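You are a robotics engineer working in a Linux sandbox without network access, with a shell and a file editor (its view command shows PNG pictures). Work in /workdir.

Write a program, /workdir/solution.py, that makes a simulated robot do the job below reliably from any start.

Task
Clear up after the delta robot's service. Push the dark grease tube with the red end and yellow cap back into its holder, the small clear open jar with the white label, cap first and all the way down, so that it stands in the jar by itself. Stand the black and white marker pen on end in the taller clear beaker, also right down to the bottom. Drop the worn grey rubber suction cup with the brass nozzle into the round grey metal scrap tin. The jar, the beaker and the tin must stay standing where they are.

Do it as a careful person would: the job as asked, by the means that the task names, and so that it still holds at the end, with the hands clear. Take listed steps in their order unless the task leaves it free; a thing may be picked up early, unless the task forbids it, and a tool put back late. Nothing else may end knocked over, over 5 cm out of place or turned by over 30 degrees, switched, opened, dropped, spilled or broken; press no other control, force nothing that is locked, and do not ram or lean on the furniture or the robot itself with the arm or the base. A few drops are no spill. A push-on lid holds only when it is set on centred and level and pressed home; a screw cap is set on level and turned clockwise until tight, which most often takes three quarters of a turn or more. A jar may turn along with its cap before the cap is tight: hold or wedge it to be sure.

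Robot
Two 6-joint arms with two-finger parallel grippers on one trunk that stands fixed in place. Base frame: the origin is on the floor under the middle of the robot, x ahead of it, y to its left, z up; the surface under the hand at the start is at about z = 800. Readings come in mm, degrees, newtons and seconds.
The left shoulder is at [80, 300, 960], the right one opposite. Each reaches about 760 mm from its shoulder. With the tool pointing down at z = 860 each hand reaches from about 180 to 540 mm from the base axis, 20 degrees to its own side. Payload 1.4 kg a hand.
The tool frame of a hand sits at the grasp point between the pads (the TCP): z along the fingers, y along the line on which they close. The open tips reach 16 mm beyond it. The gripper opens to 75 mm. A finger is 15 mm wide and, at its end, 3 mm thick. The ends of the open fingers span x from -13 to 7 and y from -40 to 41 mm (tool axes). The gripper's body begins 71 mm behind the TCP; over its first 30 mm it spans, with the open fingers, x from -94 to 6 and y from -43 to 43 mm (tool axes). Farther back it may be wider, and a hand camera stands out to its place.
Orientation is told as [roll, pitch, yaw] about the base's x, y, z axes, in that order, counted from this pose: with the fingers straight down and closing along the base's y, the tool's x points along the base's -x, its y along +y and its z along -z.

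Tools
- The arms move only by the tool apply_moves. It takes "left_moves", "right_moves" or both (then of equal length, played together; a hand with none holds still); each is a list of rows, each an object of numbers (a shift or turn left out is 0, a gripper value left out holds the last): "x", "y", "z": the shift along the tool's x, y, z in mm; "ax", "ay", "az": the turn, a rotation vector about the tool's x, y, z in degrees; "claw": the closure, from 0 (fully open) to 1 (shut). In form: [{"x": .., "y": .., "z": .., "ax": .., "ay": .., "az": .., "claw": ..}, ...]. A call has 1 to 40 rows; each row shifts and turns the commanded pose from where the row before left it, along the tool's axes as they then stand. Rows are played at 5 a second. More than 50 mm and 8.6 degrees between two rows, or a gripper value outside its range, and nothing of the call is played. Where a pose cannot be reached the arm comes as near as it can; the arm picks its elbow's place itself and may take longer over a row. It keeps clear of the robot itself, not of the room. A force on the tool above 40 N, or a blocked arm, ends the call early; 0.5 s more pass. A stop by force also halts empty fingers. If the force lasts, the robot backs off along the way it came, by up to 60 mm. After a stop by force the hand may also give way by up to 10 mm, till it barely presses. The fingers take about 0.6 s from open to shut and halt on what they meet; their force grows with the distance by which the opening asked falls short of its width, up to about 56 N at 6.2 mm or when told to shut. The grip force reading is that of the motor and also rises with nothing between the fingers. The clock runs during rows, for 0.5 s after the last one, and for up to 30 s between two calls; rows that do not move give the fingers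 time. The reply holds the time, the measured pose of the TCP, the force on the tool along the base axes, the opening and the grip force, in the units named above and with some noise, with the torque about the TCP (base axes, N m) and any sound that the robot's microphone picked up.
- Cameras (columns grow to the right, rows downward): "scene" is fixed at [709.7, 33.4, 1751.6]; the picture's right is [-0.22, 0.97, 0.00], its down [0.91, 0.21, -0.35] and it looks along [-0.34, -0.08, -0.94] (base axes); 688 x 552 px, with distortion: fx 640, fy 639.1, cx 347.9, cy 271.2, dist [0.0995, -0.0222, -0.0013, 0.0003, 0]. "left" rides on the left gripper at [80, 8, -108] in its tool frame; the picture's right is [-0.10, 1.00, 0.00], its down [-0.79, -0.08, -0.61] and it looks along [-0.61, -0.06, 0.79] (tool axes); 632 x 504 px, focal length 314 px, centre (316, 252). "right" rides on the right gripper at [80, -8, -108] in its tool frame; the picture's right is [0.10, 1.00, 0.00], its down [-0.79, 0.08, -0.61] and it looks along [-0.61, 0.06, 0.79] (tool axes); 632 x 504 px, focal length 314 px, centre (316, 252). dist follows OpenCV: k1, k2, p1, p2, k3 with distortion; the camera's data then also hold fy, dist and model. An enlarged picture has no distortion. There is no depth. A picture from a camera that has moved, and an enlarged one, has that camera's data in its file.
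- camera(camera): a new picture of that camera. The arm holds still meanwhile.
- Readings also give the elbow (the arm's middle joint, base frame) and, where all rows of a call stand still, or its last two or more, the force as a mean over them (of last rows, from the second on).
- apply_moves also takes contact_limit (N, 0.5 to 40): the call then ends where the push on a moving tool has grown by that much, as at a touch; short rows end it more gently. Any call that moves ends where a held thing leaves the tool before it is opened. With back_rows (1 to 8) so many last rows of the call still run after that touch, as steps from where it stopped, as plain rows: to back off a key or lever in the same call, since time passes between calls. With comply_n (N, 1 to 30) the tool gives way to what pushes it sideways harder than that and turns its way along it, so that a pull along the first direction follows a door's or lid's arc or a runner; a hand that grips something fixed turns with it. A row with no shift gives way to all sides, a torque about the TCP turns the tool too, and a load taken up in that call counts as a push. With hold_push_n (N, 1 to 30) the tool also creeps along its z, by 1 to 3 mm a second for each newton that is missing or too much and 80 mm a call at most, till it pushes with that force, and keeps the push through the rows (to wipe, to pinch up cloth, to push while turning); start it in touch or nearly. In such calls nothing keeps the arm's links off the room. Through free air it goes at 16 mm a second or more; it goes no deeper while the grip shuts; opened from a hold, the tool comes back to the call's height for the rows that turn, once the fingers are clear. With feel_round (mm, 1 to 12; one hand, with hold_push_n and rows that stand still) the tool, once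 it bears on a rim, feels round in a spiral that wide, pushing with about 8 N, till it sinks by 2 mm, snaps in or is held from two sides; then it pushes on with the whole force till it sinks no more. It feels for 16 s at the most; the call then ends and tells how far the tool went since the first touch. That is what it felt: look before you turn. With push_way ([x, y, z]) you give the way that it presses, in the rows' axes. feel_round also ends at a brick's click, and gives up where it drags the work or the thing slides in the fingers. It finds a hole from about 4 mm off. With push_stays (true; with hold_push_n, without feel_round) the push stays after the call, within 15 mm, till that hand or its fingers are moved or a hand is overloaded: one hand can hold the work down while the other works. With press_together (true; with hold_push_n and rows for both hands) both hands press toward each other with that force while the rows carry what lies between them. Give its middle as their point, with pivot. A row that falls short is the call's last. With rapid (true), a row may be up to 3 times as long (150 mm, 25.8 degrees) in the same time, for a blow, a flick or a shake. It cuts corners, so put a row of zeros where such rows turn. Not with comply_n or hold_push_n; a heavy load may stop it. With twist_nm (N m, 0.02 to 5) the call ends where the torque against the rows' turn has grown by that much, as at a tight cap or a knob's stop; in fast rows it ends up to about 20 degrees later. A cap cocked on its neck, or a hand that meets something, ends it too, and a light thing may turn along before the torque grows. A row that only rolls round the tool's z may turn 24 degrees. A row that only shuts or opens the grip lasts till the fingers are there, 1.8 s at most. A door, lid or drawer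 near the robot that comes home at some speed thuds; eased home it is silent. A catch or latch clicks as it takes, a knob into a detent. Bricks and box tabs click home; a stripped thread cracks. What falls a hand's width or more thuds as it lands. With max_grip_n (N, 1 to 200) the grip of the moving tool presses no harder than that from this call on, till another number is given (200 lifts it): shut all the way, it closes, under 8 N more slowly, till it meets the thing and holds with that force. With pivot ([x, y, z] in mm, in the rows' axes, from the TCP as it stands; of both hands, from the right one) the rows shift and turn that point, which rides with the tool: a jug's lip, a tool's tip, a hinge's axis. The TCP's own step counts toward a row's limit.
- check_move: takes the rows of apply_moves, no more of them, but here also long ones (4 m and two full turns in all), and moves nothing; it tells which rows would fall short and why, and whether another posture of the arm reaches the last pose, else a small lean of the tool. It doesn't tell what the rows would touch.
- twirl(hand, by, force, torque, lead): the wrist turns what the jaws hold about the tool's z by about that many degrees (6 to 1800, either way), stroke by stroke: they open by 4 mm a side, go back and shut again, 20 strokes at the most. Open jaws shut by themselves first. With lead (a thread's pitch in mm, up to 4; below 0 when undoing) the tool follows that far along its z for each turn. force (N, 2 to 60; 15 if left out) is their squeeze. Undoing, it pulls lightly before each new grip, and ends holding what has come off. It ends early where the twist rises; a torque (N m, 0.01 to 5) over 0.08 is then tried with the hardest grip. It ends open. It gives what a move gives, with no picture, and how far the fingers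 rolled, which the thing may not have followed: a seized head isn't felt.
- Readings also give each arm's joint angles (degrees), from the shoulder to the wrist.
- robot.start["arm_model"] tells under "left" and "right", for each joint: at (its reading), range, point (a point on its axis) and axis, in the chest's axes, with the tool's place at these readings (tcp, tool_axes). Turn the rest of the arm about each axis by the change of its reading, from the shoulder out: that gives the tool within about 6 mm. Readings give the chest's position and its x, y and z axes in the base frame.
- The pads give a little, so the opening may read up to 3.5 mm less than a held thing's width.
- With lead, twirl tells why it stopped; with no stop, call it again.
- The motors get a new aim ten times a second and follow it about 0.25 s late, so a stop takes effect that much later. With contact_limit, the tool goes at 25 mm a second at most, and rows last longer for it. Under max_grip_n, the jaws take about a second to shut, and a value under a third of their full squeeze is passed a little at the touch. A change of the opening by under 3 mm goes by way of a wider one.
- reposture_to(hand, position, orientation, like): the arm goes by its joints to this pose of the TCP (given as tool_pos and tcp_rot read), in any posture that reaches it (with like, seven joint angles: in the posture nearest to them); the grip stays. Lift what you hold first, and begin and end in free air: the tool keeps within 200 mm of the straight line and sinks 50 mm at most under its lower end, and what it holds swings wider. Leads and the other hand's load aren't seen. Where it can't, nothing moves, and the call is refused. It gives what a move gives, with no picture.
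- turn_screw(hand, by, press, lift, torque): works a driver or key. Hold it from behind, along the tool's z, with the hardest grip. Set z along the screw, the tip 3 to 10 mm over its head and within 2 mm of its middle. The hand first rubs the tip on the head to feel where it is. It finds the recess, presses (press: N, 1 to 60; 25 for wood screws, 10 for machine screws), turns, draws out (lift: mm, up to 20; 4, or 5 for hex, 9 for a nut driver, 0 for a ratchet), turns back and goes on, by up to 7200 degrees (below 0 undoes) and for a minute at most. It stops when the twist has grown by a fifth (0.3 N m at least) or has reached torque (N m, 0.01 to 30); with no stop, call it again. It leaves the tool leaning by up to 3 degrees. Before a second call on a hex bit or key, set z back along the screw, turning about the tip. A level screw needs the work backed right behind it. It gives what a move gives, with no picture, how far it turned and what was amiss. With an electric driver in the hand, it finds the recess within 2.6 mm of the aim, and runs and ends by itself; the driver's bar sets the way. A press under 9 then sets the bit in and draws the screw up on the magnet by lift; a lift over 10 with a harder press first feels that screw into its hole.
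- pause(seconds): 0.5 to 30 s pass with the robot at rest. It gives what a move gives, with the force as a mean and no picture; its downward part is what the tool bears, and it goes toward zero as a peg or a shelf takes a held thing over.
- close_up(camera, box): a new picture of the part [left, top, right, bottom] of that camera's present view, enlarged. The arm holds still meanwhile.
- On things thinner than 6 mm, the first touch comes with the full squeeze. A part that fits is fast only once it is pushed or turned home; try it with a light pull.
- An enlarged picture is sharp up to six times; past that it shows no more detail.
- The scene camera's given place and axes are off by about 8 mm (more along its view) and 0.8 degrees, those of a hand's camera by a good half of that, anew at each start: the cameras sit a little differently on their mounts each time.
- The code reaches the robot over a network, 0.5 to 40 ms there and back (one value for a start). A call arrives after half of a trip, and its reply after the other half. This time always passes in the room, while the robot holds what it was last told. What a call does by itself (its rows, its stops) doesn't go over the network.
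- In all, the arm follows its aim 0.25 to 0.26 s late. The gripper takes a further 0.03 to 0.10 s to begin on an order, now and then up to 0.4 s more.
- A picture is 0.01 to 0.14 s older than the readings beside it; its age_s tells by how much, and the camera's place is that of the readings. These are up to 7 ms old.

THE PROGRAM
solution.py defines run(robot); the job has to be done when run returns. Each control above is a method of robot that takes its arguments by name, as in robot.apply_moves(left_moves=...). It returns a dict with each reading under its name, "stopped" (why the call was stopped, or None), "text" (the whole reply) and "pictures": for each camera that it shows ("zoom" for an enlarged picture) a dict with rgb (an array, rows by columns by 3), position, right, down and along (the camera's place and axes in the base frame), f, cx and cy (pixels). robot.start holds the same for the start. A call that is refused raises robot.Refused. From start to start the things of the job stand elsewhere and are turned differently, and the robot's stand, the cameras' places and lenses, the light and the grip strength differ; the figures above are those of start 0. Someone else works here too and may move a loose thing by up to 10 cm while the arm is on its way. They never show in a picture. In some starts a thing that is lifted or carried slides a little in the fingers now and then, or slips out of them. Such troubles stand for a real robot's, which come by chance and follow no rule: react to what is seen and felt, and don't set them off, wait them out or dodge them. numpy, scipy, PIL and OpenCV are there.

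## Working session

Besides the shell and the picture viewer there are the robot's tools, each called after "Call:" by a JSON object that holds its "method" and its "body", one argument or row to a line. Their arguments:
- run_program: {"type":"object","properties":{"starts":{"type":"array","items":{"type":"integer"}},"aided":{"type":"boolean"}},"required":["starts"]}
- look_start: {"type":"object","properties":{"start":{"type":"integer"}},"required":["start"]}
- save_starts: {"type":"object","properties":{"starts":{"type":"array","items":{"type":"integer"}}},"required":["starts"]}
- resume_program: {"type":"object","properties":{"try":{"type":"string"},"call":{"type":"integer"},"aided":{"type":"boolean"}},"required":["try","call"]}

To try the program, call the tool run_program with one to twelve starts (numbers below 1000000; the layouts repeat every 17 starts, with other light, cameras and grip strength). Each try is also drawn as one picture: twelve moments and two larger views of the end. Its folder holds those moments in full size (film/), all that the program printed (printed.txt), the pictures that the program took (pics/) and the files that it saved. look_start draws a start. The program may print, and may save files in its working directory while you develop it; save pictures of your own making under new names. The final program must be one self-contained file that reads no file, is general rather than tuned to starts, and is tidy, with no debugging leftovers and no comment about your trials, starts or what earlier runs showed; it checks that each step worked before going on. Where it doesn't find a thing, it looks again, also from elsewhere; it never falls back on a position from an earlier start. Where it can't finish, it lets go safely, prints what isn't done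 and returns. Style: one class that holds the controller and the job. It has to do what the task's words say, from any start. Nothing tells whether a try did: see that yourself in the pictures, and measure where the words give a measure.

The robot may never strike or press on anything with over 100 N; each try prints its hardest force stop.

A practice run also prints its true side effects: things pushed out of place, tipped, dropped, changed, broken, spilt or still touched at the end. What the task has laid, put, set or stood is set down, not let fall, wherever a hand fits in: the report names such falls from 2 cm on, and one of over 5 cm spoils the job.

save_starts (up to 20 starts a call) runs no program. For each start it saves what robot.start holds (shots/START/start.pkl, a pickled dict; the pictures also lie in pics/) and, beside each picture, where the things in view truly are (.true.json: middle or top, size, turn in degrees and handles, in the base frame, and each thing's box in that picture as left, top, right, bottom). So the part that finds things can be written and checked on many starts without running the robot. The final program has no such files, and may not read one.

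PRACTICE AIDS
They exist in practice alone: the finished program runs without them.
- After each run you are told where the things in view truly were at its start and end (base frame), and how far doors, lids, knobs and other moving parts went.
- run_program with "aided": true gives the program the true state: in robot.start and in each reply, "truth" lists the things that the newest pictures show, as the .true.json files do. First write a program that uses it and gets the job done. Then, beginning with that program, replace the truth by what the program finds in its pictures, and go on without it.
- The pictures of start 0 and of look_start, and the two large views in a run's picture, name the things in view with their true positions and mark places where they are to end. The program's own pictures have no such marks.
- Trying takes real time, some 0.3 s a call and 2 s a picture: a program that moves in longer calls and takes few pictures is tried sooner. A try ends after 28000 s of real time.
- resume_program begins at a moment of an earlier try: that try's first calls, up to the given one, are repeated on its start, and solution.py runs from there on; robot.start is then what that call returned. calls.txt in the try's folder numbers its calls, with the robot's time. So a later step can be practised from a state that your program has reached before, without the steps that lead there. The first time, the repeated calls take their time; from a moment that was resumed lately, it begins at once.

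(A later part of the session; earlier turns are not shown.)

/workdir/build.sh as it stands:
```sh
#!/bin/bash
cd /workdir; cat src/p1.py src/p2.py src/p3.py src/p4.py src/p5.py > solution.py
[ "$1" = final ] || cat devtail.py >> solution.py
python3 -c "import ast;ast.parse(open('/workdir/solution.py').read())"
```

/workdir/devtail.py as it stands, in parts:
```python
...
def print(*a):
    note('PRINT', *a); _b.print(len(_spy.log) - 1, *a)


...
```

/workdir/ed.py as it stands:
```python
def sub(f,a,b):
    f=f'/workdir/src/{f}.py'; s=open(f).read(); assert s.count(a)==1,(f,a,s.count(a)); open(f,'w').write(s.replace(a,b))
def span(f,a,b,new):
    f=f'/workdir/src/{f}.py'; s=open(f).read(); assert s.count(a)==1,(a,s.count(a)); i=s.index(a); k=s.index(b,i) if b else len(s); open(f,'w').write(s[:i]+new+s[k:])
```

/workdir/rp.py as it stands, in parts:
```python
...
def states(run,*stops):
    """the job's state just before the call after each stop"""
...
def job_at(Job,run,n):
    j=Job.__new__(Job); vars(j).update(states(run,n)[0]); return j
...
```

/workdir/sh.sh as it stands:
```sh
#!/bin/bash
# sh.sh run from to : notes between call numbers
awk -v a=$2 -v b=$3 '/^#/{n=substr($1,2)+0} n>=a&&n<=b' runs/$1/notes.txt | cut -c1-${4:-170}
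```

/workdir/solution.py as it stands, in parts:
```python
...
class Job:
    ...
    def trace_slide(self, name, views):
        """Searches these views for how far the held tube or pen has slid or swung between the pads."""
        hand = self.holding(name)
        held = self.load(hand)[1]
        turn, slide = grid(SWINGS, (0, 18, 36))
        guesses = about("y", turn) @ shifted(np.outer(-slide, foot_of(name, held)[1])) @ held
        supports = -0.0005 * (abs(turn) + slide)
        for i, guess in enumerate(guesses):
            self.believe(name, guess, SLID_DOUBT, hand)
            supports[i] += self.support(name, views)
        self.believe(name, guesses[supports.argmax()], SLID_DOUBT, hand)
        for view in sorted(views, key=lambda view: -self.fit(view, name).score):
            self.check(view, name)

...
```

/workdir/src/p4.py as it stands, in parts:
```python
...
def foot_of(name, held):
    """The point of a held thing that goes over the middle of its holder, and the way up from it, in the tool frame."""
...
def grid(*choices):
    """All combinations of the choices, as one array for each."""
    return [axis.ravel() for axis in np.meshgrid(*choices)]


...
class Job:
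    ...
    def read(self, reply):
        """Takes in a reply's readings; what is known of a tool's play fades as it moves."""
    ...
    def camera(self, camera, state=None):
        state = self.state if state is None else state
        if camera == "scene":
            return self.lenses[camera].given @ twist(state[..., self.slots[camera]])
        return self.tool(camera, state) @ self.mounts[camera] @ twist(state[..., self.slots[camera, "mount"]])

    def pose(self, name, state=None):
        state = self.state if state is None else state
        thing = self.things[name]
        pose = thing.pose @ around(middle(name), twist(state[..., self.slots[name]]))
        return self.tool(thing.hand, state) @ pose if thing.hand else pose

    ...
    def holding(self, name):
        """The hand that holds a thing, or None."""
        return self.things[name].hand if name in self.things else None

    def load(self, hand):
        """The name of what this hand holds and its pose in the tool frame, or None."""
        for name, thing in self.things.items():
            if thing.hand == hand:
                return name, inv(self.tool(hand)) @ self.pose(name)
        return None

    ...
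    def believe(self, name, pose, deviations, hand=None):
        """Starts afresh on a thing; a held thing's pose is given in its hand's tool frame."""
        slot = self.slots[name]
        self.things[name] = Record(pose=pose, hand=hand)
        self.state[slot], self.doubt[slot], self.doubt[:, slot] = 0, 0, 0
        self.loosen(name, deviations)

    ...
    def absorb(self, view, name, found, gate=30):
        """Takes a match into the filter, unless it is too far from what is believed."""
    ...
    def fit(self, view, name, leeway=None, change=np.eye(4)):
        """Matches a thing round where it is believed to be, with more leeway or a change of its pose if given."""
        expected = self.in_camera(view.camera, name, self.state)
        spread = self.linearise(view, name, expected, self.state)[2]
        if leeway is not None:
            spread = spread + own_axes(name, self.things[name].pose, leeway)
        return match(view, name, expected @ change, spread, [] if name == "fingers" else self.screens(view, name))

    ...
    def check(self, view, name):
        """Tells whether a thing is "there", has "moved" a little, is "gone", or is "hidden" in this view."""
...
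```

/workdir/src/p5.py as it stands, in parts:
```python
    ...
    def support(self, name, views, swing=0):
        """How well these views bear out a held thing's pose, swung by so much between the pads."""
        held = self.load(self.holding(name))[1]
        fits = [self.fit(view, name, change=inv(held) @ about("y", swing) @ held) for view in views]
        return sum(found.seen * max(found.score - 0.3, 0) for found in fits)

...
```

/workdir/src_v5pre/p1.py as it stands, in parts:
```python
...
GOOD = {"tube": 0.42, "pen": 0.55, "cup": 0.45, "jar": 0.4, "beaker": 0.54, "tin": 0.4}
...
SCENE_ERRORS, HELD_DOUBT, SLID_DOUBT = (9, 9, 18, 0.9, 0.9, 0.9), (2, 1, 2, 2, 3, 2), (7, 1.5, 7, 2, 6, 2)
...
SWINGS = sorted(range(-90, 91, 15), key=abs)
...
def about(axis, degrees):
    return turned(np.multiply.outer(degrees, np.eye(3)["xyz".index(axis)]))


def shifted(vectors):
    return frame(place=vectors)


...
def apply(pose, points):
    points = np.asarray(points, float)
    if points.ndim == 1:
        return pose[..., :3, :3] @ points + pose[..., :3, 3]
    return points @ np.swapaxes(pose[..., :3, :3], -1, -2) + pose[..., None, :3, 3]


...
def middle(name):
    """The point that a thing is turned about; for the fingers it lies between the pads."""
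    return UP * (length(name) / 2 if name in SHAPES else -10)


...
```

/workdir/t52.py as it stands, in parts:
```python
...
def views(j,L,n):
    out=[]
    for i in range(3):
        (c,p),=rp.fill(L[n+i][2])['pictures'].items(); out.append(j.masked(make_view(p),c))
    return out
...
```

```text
truly, at the start (base frame, mm): grease tube middle [420.0, 200.0, 875.0], turned -90.0 degrees; nut jar middle [480.0, 70.0, 834.0], turned -90.0 degrees; worn suction cup middle [531.0, -172.0, 823.0], turned 27.0 degrees; scrap tin middle [708.0, -92.0, 830.0], turned -41.0 degrees; marker pen middle [370.0, -70.0, 809.0], turned -90.0 degrees; water beaker middle [509.0, -33.0, 850.0], turned -69.0 degrees; down key middle [538.0, -292.0, 867.0], slid to -0.0 (shut 0.0, open 4.0); out key middle [530.0, -385.0, 867.0], slid to -0.0 (shut 0.0, open 4.0); jog-left key middle [574.0, -342.0, 867.0], slid to -0.0 (shut 0.0, open 4.0); up key middle [608.0, -292.0, 867.0], slid to -0.0 (shut 0.0, open 4.0); red reject tray middle [590.0, 350.0, 815.0], turned -93.0 degrees; jog-right key middle [574.0, -428.0, 867.0], slid to -0.0 (shut 0.0, open 4.0); home key middle [538.0, -480.0, 867.0], slid to -0.0 (shut 0.0, open 4.0); in key middle [616.0, -385.0, 867.0], slid to -0.0 (shut 0.0, open 4.0); sample tile middle [590.0, 185.0, 809.0], turned -89.0 degrees; blue tile tray middle [590.0, 185.0, 815.0], turned -88.0 degrees
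truly, at the end (base frame, mm): grease tube middle [483.0, 69.0, 879.0], turned -30.0 degrees; nut jar middle [480.0, 70.0, 834.0], turned -90.0 degrees; worn suction cup middle [720.0, -96.0, 838.0], turned 43.0 degrees; scrap tin middle [708.0, -92.0, 830.0], turned -41.0 degrees; marker pen middle [507.0, -33.0, 871.0], turned -37.0 degrees; water beaker middle [509.0, -33.0, 850.0], turned -69.0 degrees; down key middle [538.0, -292.0, 867.0], slid to -0.0 (shut 0.0, open 4.0); out key middle [530.0, -385.0, 867.0], slid to -0.0 (shut 0.0, open 4.0); spray bottle trigger middle [514.0, 516.0, 1025.0], turned to -0.0 degrees (shut 0.0, open 20.0); jog-left key middle [574.0, -342.0, 867.0], slid to -0.0 (shut 0.0, open 4.0); home key middle [538.0, -480.0, 867.0], slid to -0.0 (shut 0.0, open 4.0); up key middle [608.0, -292.0, 867.0], slid to -0.0 (shut 0.0, open 4.0); jog-right key middle [574.0, -428.0, 867.0], slid to -0.0 (shut 0.0, open 4.0); spray bottle middle [550.0, 510.0, 935.0], turned -10.0 degrees; in key middle [616.0, -385.0, 867.0], slid to -0.0 (shut 0.0, open 4.0); red reject tray middle [590.0, 350.0, 815.0], turned -93.0 degrees
truly, parts that move: down key slides from 0 (shut) to 4 (open) mm: -0 at the start, -0 to -0 on the way, -0 at the end; out key slides from 0 (shut) to 4 (open) mm: -0 at the start, -0 to -0 on the way, -0 at the end; jog-left key slides from 0 (shut) to 4 (open) mm: -0 at the start, -0 to -0 on the way, -0 at the end; up key slides from 0 (shut) to 4 (open) mm: -0 at the start, -0 to -0 on the way, -0 at the end; jog-right key slides from 0 (shut) to 4 (open) mm: -0 at the start, -0 to -0 on the way, -0 at the end; home key slides from 0 (shut) to 4 (open) mm: -0 at the start, -0 to -0 on the way, -0 at the end; in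 key slides from 0 (shut) to 4 (open) mm: -0 at the start, -0 to -0 on the way, -0 at the end; turn key slides from 0 (shut) to 4 (open) mm: -0 at the start, -0 to -0 on the way, -0 at the end
66 TROUBLE the pen is no longer where it was
calls 160 cpu 54

start 3224: the program ran to its end; ended at 200 s after 154 calls; force stops 0; side effects: none; picture: runs/034_start3224/film.png
truly, at the start (base frame, mm): grease tube middle [420.0, 250.0, 875.0], turned -90.0 degrees; nut jar middle [480.0, 120.0, 834.0], turned -90.0 degrees; worn suction cup middle [480.0, -153.0, 823.0], turned 41.0 degrees; scrap tin middle [647.0, 42.0, 830.0], turned -83.0 degrees; marker pen middle [370.0, -20.0, 809.0], turned -90.0 degrees; water beaker middle [598.0, -120.0, 850.0], turned -50.0 degrees; out key middle [530.0, -335.0, 867.0], slid to -0.0 (shut 0.0, open 4.0); down key middle [538.0, -242.0, 867.0], slid to -0.0 (shut 0.0, open 4.0); jog-left key middle [574.0, -292.0, 867.0], slid to -0.0 (shut 0.0, open 4.0); up key middle [608.0, -242.0, 867.0], slid to -0.0 (shut 0.0, open 4.0); in key middle [616.0, -335.0, 867.0], slid to -0.0 (shut 0.0, open 4.0); cycle stop key middle [538.0, -485.0, 867.0], slid to -0.0 (shut 0.0, open 4.0); turn key middle [602.0, -430.0, 867.0], slid to -0.0 (shut 0.0, open 4.0); start key middle [602.0, -485.0, 867.0], slid to -0.0 (shut 0.0, open 4.0); reset key middle [538.0, -540.0, 867.0], slid to -0.0 (shut 0.0, open 4.0); sample tile middle [590.0, 235.0, 809.0], turned -89.0 degrees
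truly, at the end (base frame, mm): grease tube middle [481.0, 122.0, 879.0], turned -139.0 degrees; nut jar middle [480.0, 120.0, 834.0], turned -90.0 degrees; worn suction cup middle [659.0, 47.0, 838.0], turned 116.0 degrees; scrap tin middle [647.0, 42.0, 830.0], turned -83.0 degrees; marker pen middle [595.0, -121.0, 871.0], turned -13.0 degrees; water beaker middle [598.0, -120.0, 850.0], turned -50.0 degrees; out key middle [530.0, -335.0, 867.0], slid to -0.0 (shut 0.0, open 4.0); down key middle [538.0, -242.0, 867.0], slid to -0.0 (shut 0.0, open 4.0); jog-left key middle [574.0, -292.0, 867.0], slid to -0.0 (shut 0.0, open 4.0); home key middle [538.0, -430.0, 867.0], slid to -0.0 (shut 0.0, open 4.0); jog-right key middle [574.0, -378.0, 867.0], slid to -0.0 (shut 0.0, open 4.0); cycle stop key middle [538.0, -485.0, 867.0], slid to -0.0 (shut 0.0, open 4.0); up key middle [608.0, -242.0, 867.0], slid to -0.0 (shut 0.0, open 4.0); spray bottle trigger middle [514.0, 566.0, 1025.0], turned to -0.0 degrees (shut 0.0, open 20.0); in key middle [616.0, -335.0, 867.0], slid to -0.0 (shut 0.0, open 4.0); sample tile middle [590.0, 235.0, 809.0], turned -89.0 degrees
truly, parts that move: out key slides from 0 (shut) to 4 (open) mm: -0 at the start, -0 to -0 on the way, -0 at the end; down key slides from 0 (shut) to 4 (open) mm: -0 at the start, -0 to -0 on the way, -0 at the end; jog-left key slides from 0 (shut) to 4 (open) mm: -0 at the start, -0 to -0 on the way, -0 at the end; up key slides from 0 (shut) to 4 (open) mm: -0 at the start, -0 to -0 on the way, -0 at the end; in key slides from 0 (shut) to 4 (open) mm: -0 at the start, -0 to -0 on the way, -0 at the end; cycle stop key slides from 0 (shut) to 4 (open) mm: -0 at the start, -0 to -0 on the way, -0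 at the end; turn key slides from 0 (shut) to 4 (open) mm: -0 at the start, -0 to -0 on the way, -0 at the end; start key slides from 0 (shut) to 4 (open) mm: -0 at the start, -0 to -0 on the way, -0 at the end
calls 155 cpu 52
```

```bash
cd /workdir && ./sh.sh 034_start3216 22 58 200; for r in runs/034_*; do echo $r $(grep SWING $r/notes.txt | sed 's/ *SWING //; s/False//; s/, /,/g; s/tube/T/; s/pen/P/' | tr '\n' ' '); done
```

```text
#22 camera {'camera': 'left'}
     learn left jar 0.74/0.88 tin 0.81/1.00 cup 0.67/1.00 pen 0.83/1.00 beaker 0.56/0.48
     check left there tube 0.77/1.00 tube+ 0.76/1.00 err [ 3.   3.2 -0. ] tilt 0/0
#23 move left 5 rows t 29.1 pos [423.4 200.3 909.9] F [-0.9  1.3 -0.3] gap 43.2 0.1  
#24 move left 2 rows t 30.0 pos [421.5 198.5 908.3] F [0.8 1.3 1. ] gap 43.2 0.1  
#25 move left 2 rows t 30.9 pos [420.7 198.5 905.5] F [0.7 0.  1.6] gap 43.2 0.2  
     reached left off [-0.9  0.  -0.4 -0.3 -0.1 -0. ] lead [ 1.8 -1.7  4.3  0.7 -0.  -0.6]
#26 camera {'camera': 'left'}
     learn left jar 0.72/0.78 tin 0.78/0.81 cup 0.64/1.00 pen 0.77/0.82 beaker 0.50/0.44
     check left there tube 0.76/0.94 tube+ 0.78/0.94 err [ 3.1  3.3 -0. ] tilt 0/0
#27 move left 4 rows t 33.8 pos [420.2 198.  903. ] F [-0.9  0.7  0. ] gap 26.0 0.1  
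#28 move left 4 rows t 35.7 pos [420.2 198.  903. ] F [-0.5  0.6  1.5] gap 16.0 21.9  
#29 move left 5 rows t 37.2 pos [416.8 198.  926.9] F [ 0.6 -0.1 -1.4] gap 16.0 21.7  
     reached left off [ 7.2 -3.6  8.6  1.3  0.  -1.1] lead [-6.7  1.9 -6.5 -1.  -0.1  1. ]
#30 camera {'camera': 'left'}
#31 camera {'camera': 'right'}
#32 camera {'camera': 'scene'}
     check left there tube 0.68/0.91 tube+ 0.70/0.91 err [3.  3.8 1.4] tilt 1/1
     SWING tube False [3, 23, 7, 3, 76]
     HELD tube [ 0.8 -0.2 -0.6] 103
#33 move left 20 rows t 43.6 pos [ 481.7   74.8 1002.7] F [ 1.   0.6 -0.4] gap 13.6 22.1  
     reached left off [6.7 1.7 1.6 0.4 1.6 0.2] lead [-6.7 -1.5 -2.2 -0.4 -1.7 -0.2]
#34 camera {'camera': 'left'}
#35 camera {'camera': 'right'}
#36 camera {'camera': 'scene'}
     check right there tube 0.66/0.53 tube 0.56/0.37 tube 0.66/0.53 tube+ 0.63/0.57 err [4.8 0.2 3.3] tilt 1/2
     check left moved tube 0.50/0.87 tube+ 0.63/0.87 err [1.8 2.2 0.1] tilt 1/2
     check scene moved tube 0.49/0.40 tube+ 0.63/0.36 err [-1.4  4.6  1.5] tilt 8/2
PRINT SLIDE tube [12.5  0.1  1.2 -0.1 -9.6  0.7] err [-1.4  4.6  1.5] tilt 8/2
     HELD tube [ 9.6 -0.2 -5.7] 110
     learn left tin 0.80/0.59 cup 0.76/1.00 beaker 0.57/1.00
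     check left hidden  err [4.1 2.9 0. ] tilt 0/0
     learn right tin 0.74/1.00 cup 0.75/1.00 pen 0.82/1.00 tube 0.55/0.53 beaker 0.42/1.00
     check right there jar 0.54/1.00 jar+ 0.56/1.00 err [4.2 2.8 0.1] tilt 0/0
     learn scene tin 0.83/1.00 cup 0.69/1.00 pen 0.76/1.00 tube 0.63/0.36 beaker 0.77/1.00
     check scene there jar 0.61/0.60 jar+ 0.62/0.60 err [4.3 2.8 0.1] tilt 0/0
#37 move left 5 rows t 63.5 pos [489.2  67.6 999.8] F [-4.7  3.5 -3.6] gap 13.6 22.5  
     reached left off [-2.   0.1 -2.1 -0.2 -1.5 -0.1] lead [-5.1 -1.6  0.3 -0.1 -0.3 -0. ]
#38 move left 4 rows t 64.9 pos [490.   66.7 990.3] F [0.1 0.8 0.4] gap 13.6 23.0  
#39 move left 2 rows t 65.8 pos [488.6  67.9 982.3] F [ 1.8 -1.1  0.2] gap 13.6 22.2  
#40 move left 2 rows t 66.7 pos [488.2  68.2 979.6] F [ 1.1  0.2 -0.3] gap 13.6 22.6  
#41 move left 2 rows t 67.6 pos [487.8  67.8 979.6] F [-1.7  0.8 -2.7] gap 13.6 22.9  
     reached left off [ 3.4 -0.3  4.2 -0.   0.6 -0. ] lead [-8.6 -1.9 -7.3  0.2 -1.7  0.2]
#42 camera {'camera': 'left'}
#43 camera {'camera': 'right'}
#44 camera {'camera': 'scene'}
     check left there tube 0.61/0.88 tube+ 0.65/0.88 err [1.3 4.3 2.7] tilt 2/4
     SWING tube False [2, 0, 11, 3, 52]
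     HELD tube [ 5.5  0.2 -3.8] 113
     learn left tin 0.79/0.59 cup 0.77/1.00 beaker 0.60/1.00
     check left there jar 0.74/0.33 jar+ 0.73/0.33 err [4.2 3.  0. ] tilt 0/0
     learn right tin 0.73/1.00 cup 0.76/1.00 pen 0.80/1.00 tube 0.68/0.61 beaker 0.43/1.00
     check right there jar 0.49/1.00 jar+ 0.49/1.00 err [4.2 3.  0.1] tilt 0/0
     learn scene tin 0.83/1.00 cup 0.70/1.00 pen 0.76/1.00 beaker 0.77/1.00
     check scene hidden jar 0.38/0.23 jar+ 0.37/0.23 err [4.3 2.9 0.1] tilt 0/0
#45 move left 6 rows t 71.9 pos [487.3  68.2 955.7] F [ 4.  -2.8  0.1] gap 13.6 22.8  
#46 move left 2 rows t 72.8 pos [486.8  67.7 952.7] F [ 5.  -2.   0.3] gap 13.6 22.6  
     reached left off [ 0.6 -0.3  0.8 -0.   0.1  0. ] lead [-8.1 -1.6 -6.6  0.3 -2.1  0.1]
#47 camera {'camera': 'left'}
#48 camera {'camera': 'right'}
#49 camera {'camera': 'scene'}
     check left there tube 0.63/0.88 tube+ 0.66/0.90 err [2.6 4.6 2. ] tilt 1/2
     SWING tube False [0, 6, 8, 5, 50]
     HELD tube [ 4.6  0.2 -3.3] 113
     learn left tin 0.79/0.56 cup 0.78/1.00 beaker 0.65/1.00
     check left there jar 0.79/0.50 jar+ 0.79/0.50 err [4.3 3.1 0.1] tilt 0/0
     learn right tin 0.72/1.00 cup 0.75/1.00 pen 0.80/1.00 tube 0.67/0.55 beaker 0.41/1.00
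     check right there jar 0.55/0.82 jar+ 0.55/0.82 err [4.3 3.1 0.1] tilt 0/0
     learn scene tin 0.83/1.00 cup 0.71/1.00 pen 0.76/1.00 beaker 0.79/1.00
     check scene hidden jar+ 0.38/0.22 err [4.3 3.  0.1] tilt 0/0
#50 move left 7 rows t 77.3 pos [485.9  68.5 919.7] F [ 6.8 -4.1 -0.9] gap 13.6 22.6  
#51 move left 2 rows t 78.2 pos [485.9  68.1 919.4] F [-1.2 -0.3 -0.2] gap 13.6 22.3  
#52 move left 2 rows t 79.1 pos [486.2  68.  917.9] F [-9.6  4.3 -2.5] gap 13.6 22.7  
#53 move left 2 rows t 80.0 pos [486.4  67.5 918.1] F [-3.8  2.8 -0.5] gap 13.6 22.2  
     reached left off [-1.2 -0.5 -1.3  0.3 -0.3  0.1] lead [-3.6 -0.6  1.8 -0.1 -0.2  0. ]
#54 move left 4 rows t 81.3 pos [487.3  66.3 915.8] F [-1.   0.5  0.9] gap 13.6 22.8  
     reached left off [-3.3 -0.6 -2.2  0.1 -0.1  0.1] lead [-0.4  0.   4.  -0.2 -0.1 -0.1]
RELEASE tube err [3.3 5.1 1.4] tilt 0/1 truth [482.0, 66.0, 879.0] holder err [4.3 3.  0.1] tilt 0/0
#55 move left 4 rows t 82.8 pos [487.4  66.3 915.8] F [-1.9  1.4  0.8] gap 43.6 0.1  
#56 move left 8 rows t 85.0 pos [461.9  82.4 961.2] F [ 4.  -2.4 -1.6] gap 43.6 0.0  
     reached left off [ 5.1  0.3 10.  -0.1  0.6 -0.1] lead [-5.1 -0.4 -6.1 -0.1 -0.7  0.1]
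#57 move left 15 rows t 88.6 pos [ 257.4  276.4 1018. ] F [ 1.  -0.8 -0.9] gap 74.8 0.1  
     reached left off [-1.7  2.9 -0.8 -0.7 -0.1  0.3] lead [ 1.8 -3.   0.6  0.7  0.1 -0.3]
#58 camera {'camera': 'scene'}
     check scene there jar 0.71/0.97 jar+ 0.71/0.97 err [4.3 3.  0.1] tilt 0/0
     check scene there tin 0.83/1.00 tin+ 0.83/1.00 err [ 7.2  3.3 -0. ] tilt 0/0
     check scene there cup 0.69/1.00 cup+ 0.68/1.00 err [6.  1.8 0.1] tilt 0/0
     check scene there pen 0.76/1.00 pen+ 0.77/1.00 err [ 5.3  1.8 -0.2] tilt 90/0
     check scene there beaker 0.80/1.00 beaker+ 0.78/1.00 err [ 5.4  1.6 -0.2] tilt 0/0
runs/034_start3213 T [3,14,14,6,70] T [2,8,3,1,55] T [0,4,3,0,60] T [0,0,0,0,36] P [10,52,35,6,66] P [0,33,31,6,52] P [0,26,22,7,61] P [0,26,23,3,65]
runs/034_start3214 T [1,10,8,0,76] T [0,7,7,0,68] T [2,7,8,0,85] T [1,8,5,0,78] P [14,68,39,4,90] P [7,26,45,1,77] P [7,9,21,6,75] P [7,12,15,0,66]
runs/034_start3215 T [8,28,14,4,83] T [0,12,6,0,68] T [0,2,3,0,75] T [0,7,5,0,74] P [10,52,16,9,70] P [25,26,26,21,41] P [29,29,24,10,41] P [26,28,22,7,54]
runs/034_start3216 T [3,23,7,3,76] T [2,0,11,3,52] T [0,6,8,5,50] P [5,47,27,2,76] P [5,17,17,2,33] P [4,20,17,3,41] P [4,19,22,2,51]
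runs/034_start3217 T [2,30,8,1,78] T [0,10,5,4,61] T [0,2,4,3,61] T [0,3,9,0,44] P [8,48,23,2,68] P [14,21,24,12,40] P [12,21,25,10,45] P [10,18,29,12,48]
runs/034_start3218 T [4,24,6,2,90] T [2,19,7,0,56] T [0,17,0,0,68] T [0,26,1,0,68] P [17,62,61,6,88] P [13,20,48,15,63] P [13,14,27,13,57] P [13,12,26,6,44]
runs/034_start3219 T [3,34,6,5,86] T [1,10,17,0,65] T [0,8,0,0,76] T [0,7,5,0,63] P [2,48,56,4,87] P [0,29,26,12,74] P [0,18,23,12,73] P [0,17,22,11,76]
runs/034_start3220 T [0,35,35,4,58] T [1,36,20,4,56] T [1,13,11,10,59] T [2,42,33,13,61] P [8,73,84,13,94] P [8,38,43,6,53] P [11,20,12,2,45] P [11,20,16,4,49]
runs/034_start3221 T [0,11,23,0,72] T [1,6,2,0,54] T [0,2,0,0,60] T [0,0,0,0,55] P [2,54,62,5,88] P [7,27,49,13,61] P [6,26,43,7,67] P [7,12,15,13,73]
runs/034_start3222 T [0,21,4,0,83] T [0,2,0,0,51] T [0,0,1,0,60] T [0,2,3,0,57] P [8,58,59,6,91] P [9,32,31,5,71] P [10,12,19,3,71] P [11,12,19,5,64]
runs/034_start3223 T [5,24,9,6,85] T [0,12,4,0,65] T [0,8,1,0,75] T [0,0,2,0,63] P [10,72,66,7,91] P [10,58,68,11,81] P [8,10,12,8,78] P [5,13,13,6,75]
runs/034_start3224 T [0,39,34,1,54] T [5,29,27,12,64] T [3,23,12,11,67] T [5,26,14,13,56] P [4,30,12,0,55] P [7,30,28,8,44] P [1,13,15,3,45] P [3,14,13,3,45]
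```

```bash
cd /workdir && cat rp.py && cat t52.py && grep -H "PRINT SLIDE" runs/*/notes.txt | cut -c1-150; ls runs/*/held_*.pkl 2>/dev/null | head -40
```

```text
"""replay a run with its own program up to a call; gives the job's state"""
import pickle,glob,os,sys,numpy as np
from PIL import Image
def load(run):
    L=pickle.load(open(f'runs/{run}/log.pkl','rb'))
    files=sorted(f for f in glob.glob(f'runs/{run}/pics/*.png') if not os.path.basename(f).startswith('000'))
    k=0
    for i,(n,a,o) in enumerate(L):
        for c,p in (o.get('pictures') or {}).items():
            if i==0: p['file']=f'runs/{run}/pics/000_{c}.png'
            else:
                p['file']=files[k]; k+=1
                assert p['file'].endswith(c+'.png'),(i,c,p['file'])
    return L
def fill(o):
    o=dict(o)
    if o.get('pictures'): o['pictures']={c:{**p,'rgb':np.array(Image.open(p['file']).convert('RGB'))} for c,p in o['pictures'].items()}
    return o
class Halt(BaseException): pass
class Rob:
    class Refused(Exception): pass
    def __init__(s,L,stops,cb): s.L=L; s.i=0; s.stops=stops; s.start=fill(L[0][2]); s.cb=cb
    def __getattr__(s,name):
        def call(**k):
            if s.i in s.stops: s.cb(s.i)
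            if s.i>=max(s.stops): raise Halt
            s.i+=1; assert s.L[s.i][0]==name,(s.i,name,s.L[s.i][0])
            return fill(s.L[s.i][2])
        return call
def states(run,*stops):
    """the job's state just before the call after each stop"""
    import copy
    todo=[n for n in stops if not os.path.exists(f'tmp/st_{run}_{n}.pkl')]
    if todo:
        L=load(run); ns={}
        exec(open(f'runs/{run}/solution.py').read().split('# ---- development harness')[0],ns)
        def cb(i): pickle.dump({k:v for k,v in vars(job).items() if k not in ('robot','troubles')},open(f'tmp/st_{run}_{i}.pkl','wb'))
        ns['print']=lambda *a:None
        job=ns['Job'](Rob(L,todo,cb))
        try: job.run(); cb(len(L)-1)
        except Halt: pass
    return [pickle.load(open(f'tmp/st_{run}_{n}.pkl','rb')) for n in stops]
def job_at(Job,run,n):
    j=Job.__new__(Job); vars(j).update(states(run,n)[0]); return j
def surveys(run):
    import re
    t=open(f'runs/{run}/notes.txt').read()
    return [int(m) for m in re.findall(r"#(\d+) camera \{'camera': 'scene'\}\n\s+check scene \w+ jar",t)]
import sys,re,copy,time,glob,numpy as np,rp
from multiprocessing import Pool
ns={}; exec(open('solution.py').read().split('# ---- development harness')[0],ns); globals().update({k:v for k,v in ns.items() if not k.startswith('__')})
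def steps(run):
    t=open(f'runs/{run}/notes.txt').read()
    return [(int(m.group(1)),m.group(2)) for m in re.finditer(r"#(\d+) camera [^\n]*\n(?:     (?:check|gated)[^\n]*\n)*     HELD (tube|pen)[^\n]*\n(?:     (?:learn|check|gated)[^\n]*\n)+#\d+ camera",t)]
def views(j,L,n):
    out=[]
    for i in range(3):
        (c,p),=rp.fill(L[n+i][2])['pictures'].items(); out.append(j.masked(make_view(p),c))
    return out
def one(run):
    S=steps(run); rp.states(run,*[n-1 for n,_ in S]); L=rp.load(run); out=run[9:]
    for n,name in S:
        j=rp.job_at(Job,run,n-1); j.read(L[n-1][2]); j.loosen(name,(1,.2,1,.5,2,.5)); r=''
        for v in views(j,L,n):
            f=j.fit(v,name); s=j.check(v,name); r+=s[0]+(f'{f.score*10:.0f}{min(f.seen*10,9):.0f}' if s!='there' else '')
        out+=f' {name[0].upper()}:{r}'
    return out
if __name__=='__main__':
    runs=sorted(p.split('/')[1] for p in glob.glob('runs/030_*') if '3108' not in p)
    with Pool(2) as p:
        for o in p.imap(one,runs): print(o,flush=True)
runs/014_start16/notes.txt:PRINT SLIDE tube [ 7.8  0.2 22.9  1.  -1.4 -1.3] err [-6.4  4.2  1.1] tilt 3/3
runs/014_start27/notes.txt:PRINT SLIDE tube [11.  -0.1 21.2 -0.4 -1.8  0.6] err [-0.1 -4.5  0.7] tilt 2/2
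runs/015_start40/notes.txt:PRINT SLIDE tube [-0.1 -0.1 24.3  0.7  2.2 -0.1] err [ 2.4 -2.3 -0.2] tilt 3/4
runs/015_start40/notes.txt:PRINT SLIDE tube [ 7.2 -0.1 35.6 -0.1 -0.7  1.1] err [ 3.  -2.4  0.8] tilt 1/0
runs/015_start47/notes.txt:PRINT SLIDE tube [ 8.5 -0.   3.7 -0.  -2.2  0.3] err [-7.2  0.7  3.1] tilt 1/1
runs/016_start50/notes.txt:PRINT SLIDE tube [10.3 -0.1 25.6 -0.4 -1.4  0.2] err [-4.9  3.7  0.8] tilt 1/0
runs/023_start209/notes.txt:PRINT SLIDE tube [ 7.9 -0.1 19.1  0.  -0.1 -0.3] err [-5.2 -0.7  0.9] tilt 2/2
runs/026_start2048/notes.txt:PRINT SLIDE pen [ 13.9   0.4  22.7  -1.3 -67.6   2.1] err [4.4 7.9 1.7] tilt 68/136
runs/028_start2048/notes.txt:PRINT SLIDE pen [ 13.6   0.4  23.1  -1.  -67.3   1.6] err [4.8 8.4 1.5] tilt 67/136
runs/029_start2048/notes.txt:PRINT SLIDE pen [ 17.8   0.4  25.3  -1.5 -63.9   2.5] err [4.4 7.8 1.8] tilt 64/148
runs/033_start3108/notes.txt:PRINT SLIDE tube [-1.9 -0.2  9.1  0.3 -9.  -0.6] err [-12.2  -3.1   2.5] tilt 10/10
runs/034_start3216/notes.txt:PRINT SLIDE tube [12.5  0.1  1.2 -0.1 -9.6  0.7] err [-1.4  4.6  1.5] tilt 8/2
runs/032_start3108/held_019.pkl
runs/032_start3108/held_045.pkl
runs/032_start3108/held_047.pkl
```

```bash
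cd /workdir && ./build.sh && cat > t55.py <<'E'
import sys,re,copy,time,glob,pickle,numpy as np,rp
from multiprocessing import Pool
from t52 import *
np.set_printoptions(precision=1,suppress=True,linewidth=200)
NM={'grease tube':'tube','nut jar':'jar'}
def cases(run):
    t=open(f'runs/{run}/notes.txt').read()
    return [int(m.group(1)) for m in re.finditer(r"#(\d+) camera [^\n]*\n(?:     (?:check|gated|SWING)[^\n]*\n)*#\d+ camera[^\n]*\n#\d+ camera[^\n]*\n(?:     (?:check|gated|SWING)[^\n]*\n)*PRINT SLIDE",t)]
def best(j,name,V):
    hand=j.holding(name); held=j.load(hand)[1]
    turn, slide_ = grid(SWINGS, (0, 18, 36))
    guesses = about("y", turn) @ shifted(np.outer(-slide_, foot_of(name, held)[1])) @ held
    s=-0.0005*(abs(turn)+slide_)
    for i,g in enumerate(guesses): j.believe(name,g,SLID_DOUBT,hand); s[i]+=j.support(name,V)
    j.believe(name,guesses[s.argmax()],SLID_DOUBT,hand)
def A(j,name,V):
    for v in sorted(V,key=lambda v:-j.fit(v,name).score): j.check(v,name)
def B(j,name,V):
    for v in sorted(V,key=lambda v:-j.support(name,[v])):
        f=j.fit(v,name)
        if f.seen>.25 and f.score>GOOD[name]: j.absorb(v,name,f)
def C(j,name,V):
    B(j,name,V); j.check(V[0],name)
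def D(j,name,V):
    for v in sorted(V,key=lambda v:j.support(name,[v])): j.check(v,name)
def E(j,name,V):
    for v in V[::-1]: j.check(v,name)
def one(run):
    out=''
    try:
      S=cases(run); rp.states(run,*[n-1 for n in S]); L=rp.load(run)
      for n in S:
        j=rp.job_at(Job,run,n-1); j.read(L[n-1][2]); name='tube'; V=views(j,L,n); best(j,name,V)
        T={}
        for i in range(n+3):
            for t in L[i][2].get('truth',[]):
                if t['name'] in NM: T[NM[t['name']]]=t
        off=apply(j.pose('jar'),middle('jar'))-T['jar']['centre']
        out+=f'\n{run} {n} true tilt {T["tube"]["tilt"]} '+str([(v.camera[0],round(f.score,2),round(f.seen,2)) for v in V for f in [j.fit(v,name)]]).replace('np.float64','')
        for F in (A,B,C,D,E):
            k=copy.deepcopy(j); F(k,name,V); p=k.pose(name)
            out+=f"\n   {F.__name__} {apply(p,middle(name))-T['tube']['centre']-off} tilt {np.degrees(np.arccos(p[2,2])):.1f} sup {k.support(name,V):.2f}"
    except Exception as e:
        import traceback; out+=run+traceback.format_exc()[-300:]
    return out
if __name__=='__main__':
    with Pool(2) as p:
        for o in p.imap(one,['034_start3216','023_start209','016_start50','015_start47','015_start40','014_start27','014_start16']): print(o,flush=True)
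E
OMP_NUM_THREADS=1 OPENBLAS_NUM_THREADS=1 python3 t55.py
```

```text
034_start3216 34 true tilt 2 [('l', (0.56), (0.86)), ('r', (0.66), (0.53)), ('s', (0.56), (0.37))]
   A [-5.4  1.8  1.5] tilt 7.9 sup 0.46
   B [-0.1 -1.5  2.3] tilt 0.6 sup 0.47
   C [-0.3 -1.4  2.2] tilt 0.8 sup 0.51
   D [0.  0.1 2.6] tilt 2.2 sup 0.52
   E [0.  0.1 2.6] tilt 2.2 sup 0.52

023_start209 27 true tilt 2 [('l', (0.64), (0.93)), ('r', (0.79), (0.6)), ('s', (0.57), (0.67))]
   A [-0.7  0.2  0.9] tilt 1.6 sup 0.76
   B [-0.7  0.2  1.2] tilt 1.5 sup 0.76
   C [-0.7  0.2  1.1] tilt 1.6 sup 0.76
   D [-0.7 -0.1  0.9] tilt 1.6 sup 0.77
   E [-0.7 -0.1  0.9] tilt 1.6 sup 0.77

016_start50 31 true tilt 0 [('l', (0.62), (0.92)), ('r', (0.74), (0.64)), ('s', (0.41), (0.37))]
   A [0.  2.2 0.8] tilt 1.4 sup 0.65
   B [0.1 2.3 0.9] tilt 1.6 sup 0.67
   C [0.1 2.2 0.9] tilt 1.4 sup 0.65
   D [0.1 2.4 0.9] tilt 1.1 sup 0.63
   E [0.1 2.4 0.9] tilt 1.1 sup 0.63

015_start47 33 true tilt 1 [('l', (0.71), (0.97)), ('r', (0.54), (0.63)), ('s', (0.0), (0.0))]
   A [-2.8  0.7  3.1] tilt 1.2 sup 0.57
   B [-2.8  0.7  3.1] tilt 1.2 sup 0.57
   C [-2.7  0.6  3.1] tilt 1.1 sup 0.56
   D [-2.9  0.6  3.2] tilt 1.4 sup 0.55
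   E [-2.9  0.6  3.2] tilt 1.4 sup 0.55

015_start40 29 true tilt 4 [('l', (0.67), (0.99)), ('r', (0.69), (0.61)), ('s', (0.7), (0.73))]
   A [-0.1  2.  -0.2] tilt 3.4 sup 0.98
   B [-0.   1.7 -0.2] tilt 3.4 sup 0.97
   C [-0.   1.6 -0.1] tilt 3.6 sup 0.97
   D [0.1 1.4 0.3] tilt 3.6 sup 0.96
   E [-0.1  2.  -0.2] tilt 3.4 sup 0.98015_start40Traceback (most recent call last):
  File "/workdir/t55.py", line 33, in one
    j=rp.job_at(Job,run,n-1); j.read(L[n-1][2]); name='tube'; V=views(j,L,n); best(j,name,V)
                              ~~~~~~^^^^^^^^^^^
  File "<string>", line 866, in read
KeyError: 'left_tcp_rot'


014_start27 29 true tilt 2 [('l', (0.63), (0.91)), ('r', (0.79), (0.61)), ('s', (0.64), (0.64))]
   A [1.6 1.6 0.7] tilt 1.8 sup 0.82
   B [1.8 2.2 0.7] tilt 2.6 sup 0.81
   C [1.7 2.3 0.7] tilt 2.7 sup 0.81
   D [1.7 1.8 0.7] tilt 2.1 sup 0.80
   E [1.7 1.8 0.7] tilt 2.1 sup 0.80

014_start16 49 true tilt 3 [('l', (0.6), (0.93)), ('r', (0.67), (0.66)), ('s', (0.6), (0.51))]
   A [-1.7  2.9  0.9] tilt 2.9 sup 0.67
   B [-1.8  3.   1.3] tilt 3.0 sup 0.67
   C [-1.7  3.   1.3] tilt 3.0 sup 0.65
   D [-1.8  3.5  1. ] tilt 3.3 sup 0.67
   E [-1.8  3.5  1. ] tilt 3.3 sup 0.67
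```

```bash
cd /workdir && python3 - <<'E'
from ed import *
sub('p5','for view in sorted(views, key=lambda view: -self.fit(view, name).score):','for view in sorted(views, key=lambda view: self.support(name, [view])):')
sub('p5','''        """Searches these views for how far the held tube or pen has slid or swung between the pads."""''',
'''        """Searches these views for how far the held tube or pen has slid or swung; the clearest has the last word."""''')
E
./build.sh final && awk 'length>120' solution.py; python3 -m pyflakes solution.py 2>&1 | head; grep -n -i -E "truth|open\(|pickle|debug|trial|start [0-9]" solution.py; grep -c "^class " solution.py; wc -l solution.py; cp solution.py final_v5.py; rm -rf src_v5pre; cp -r src src_v5
```

```text
python3.13: No module named pyflakes
1
1583 solution.py
```

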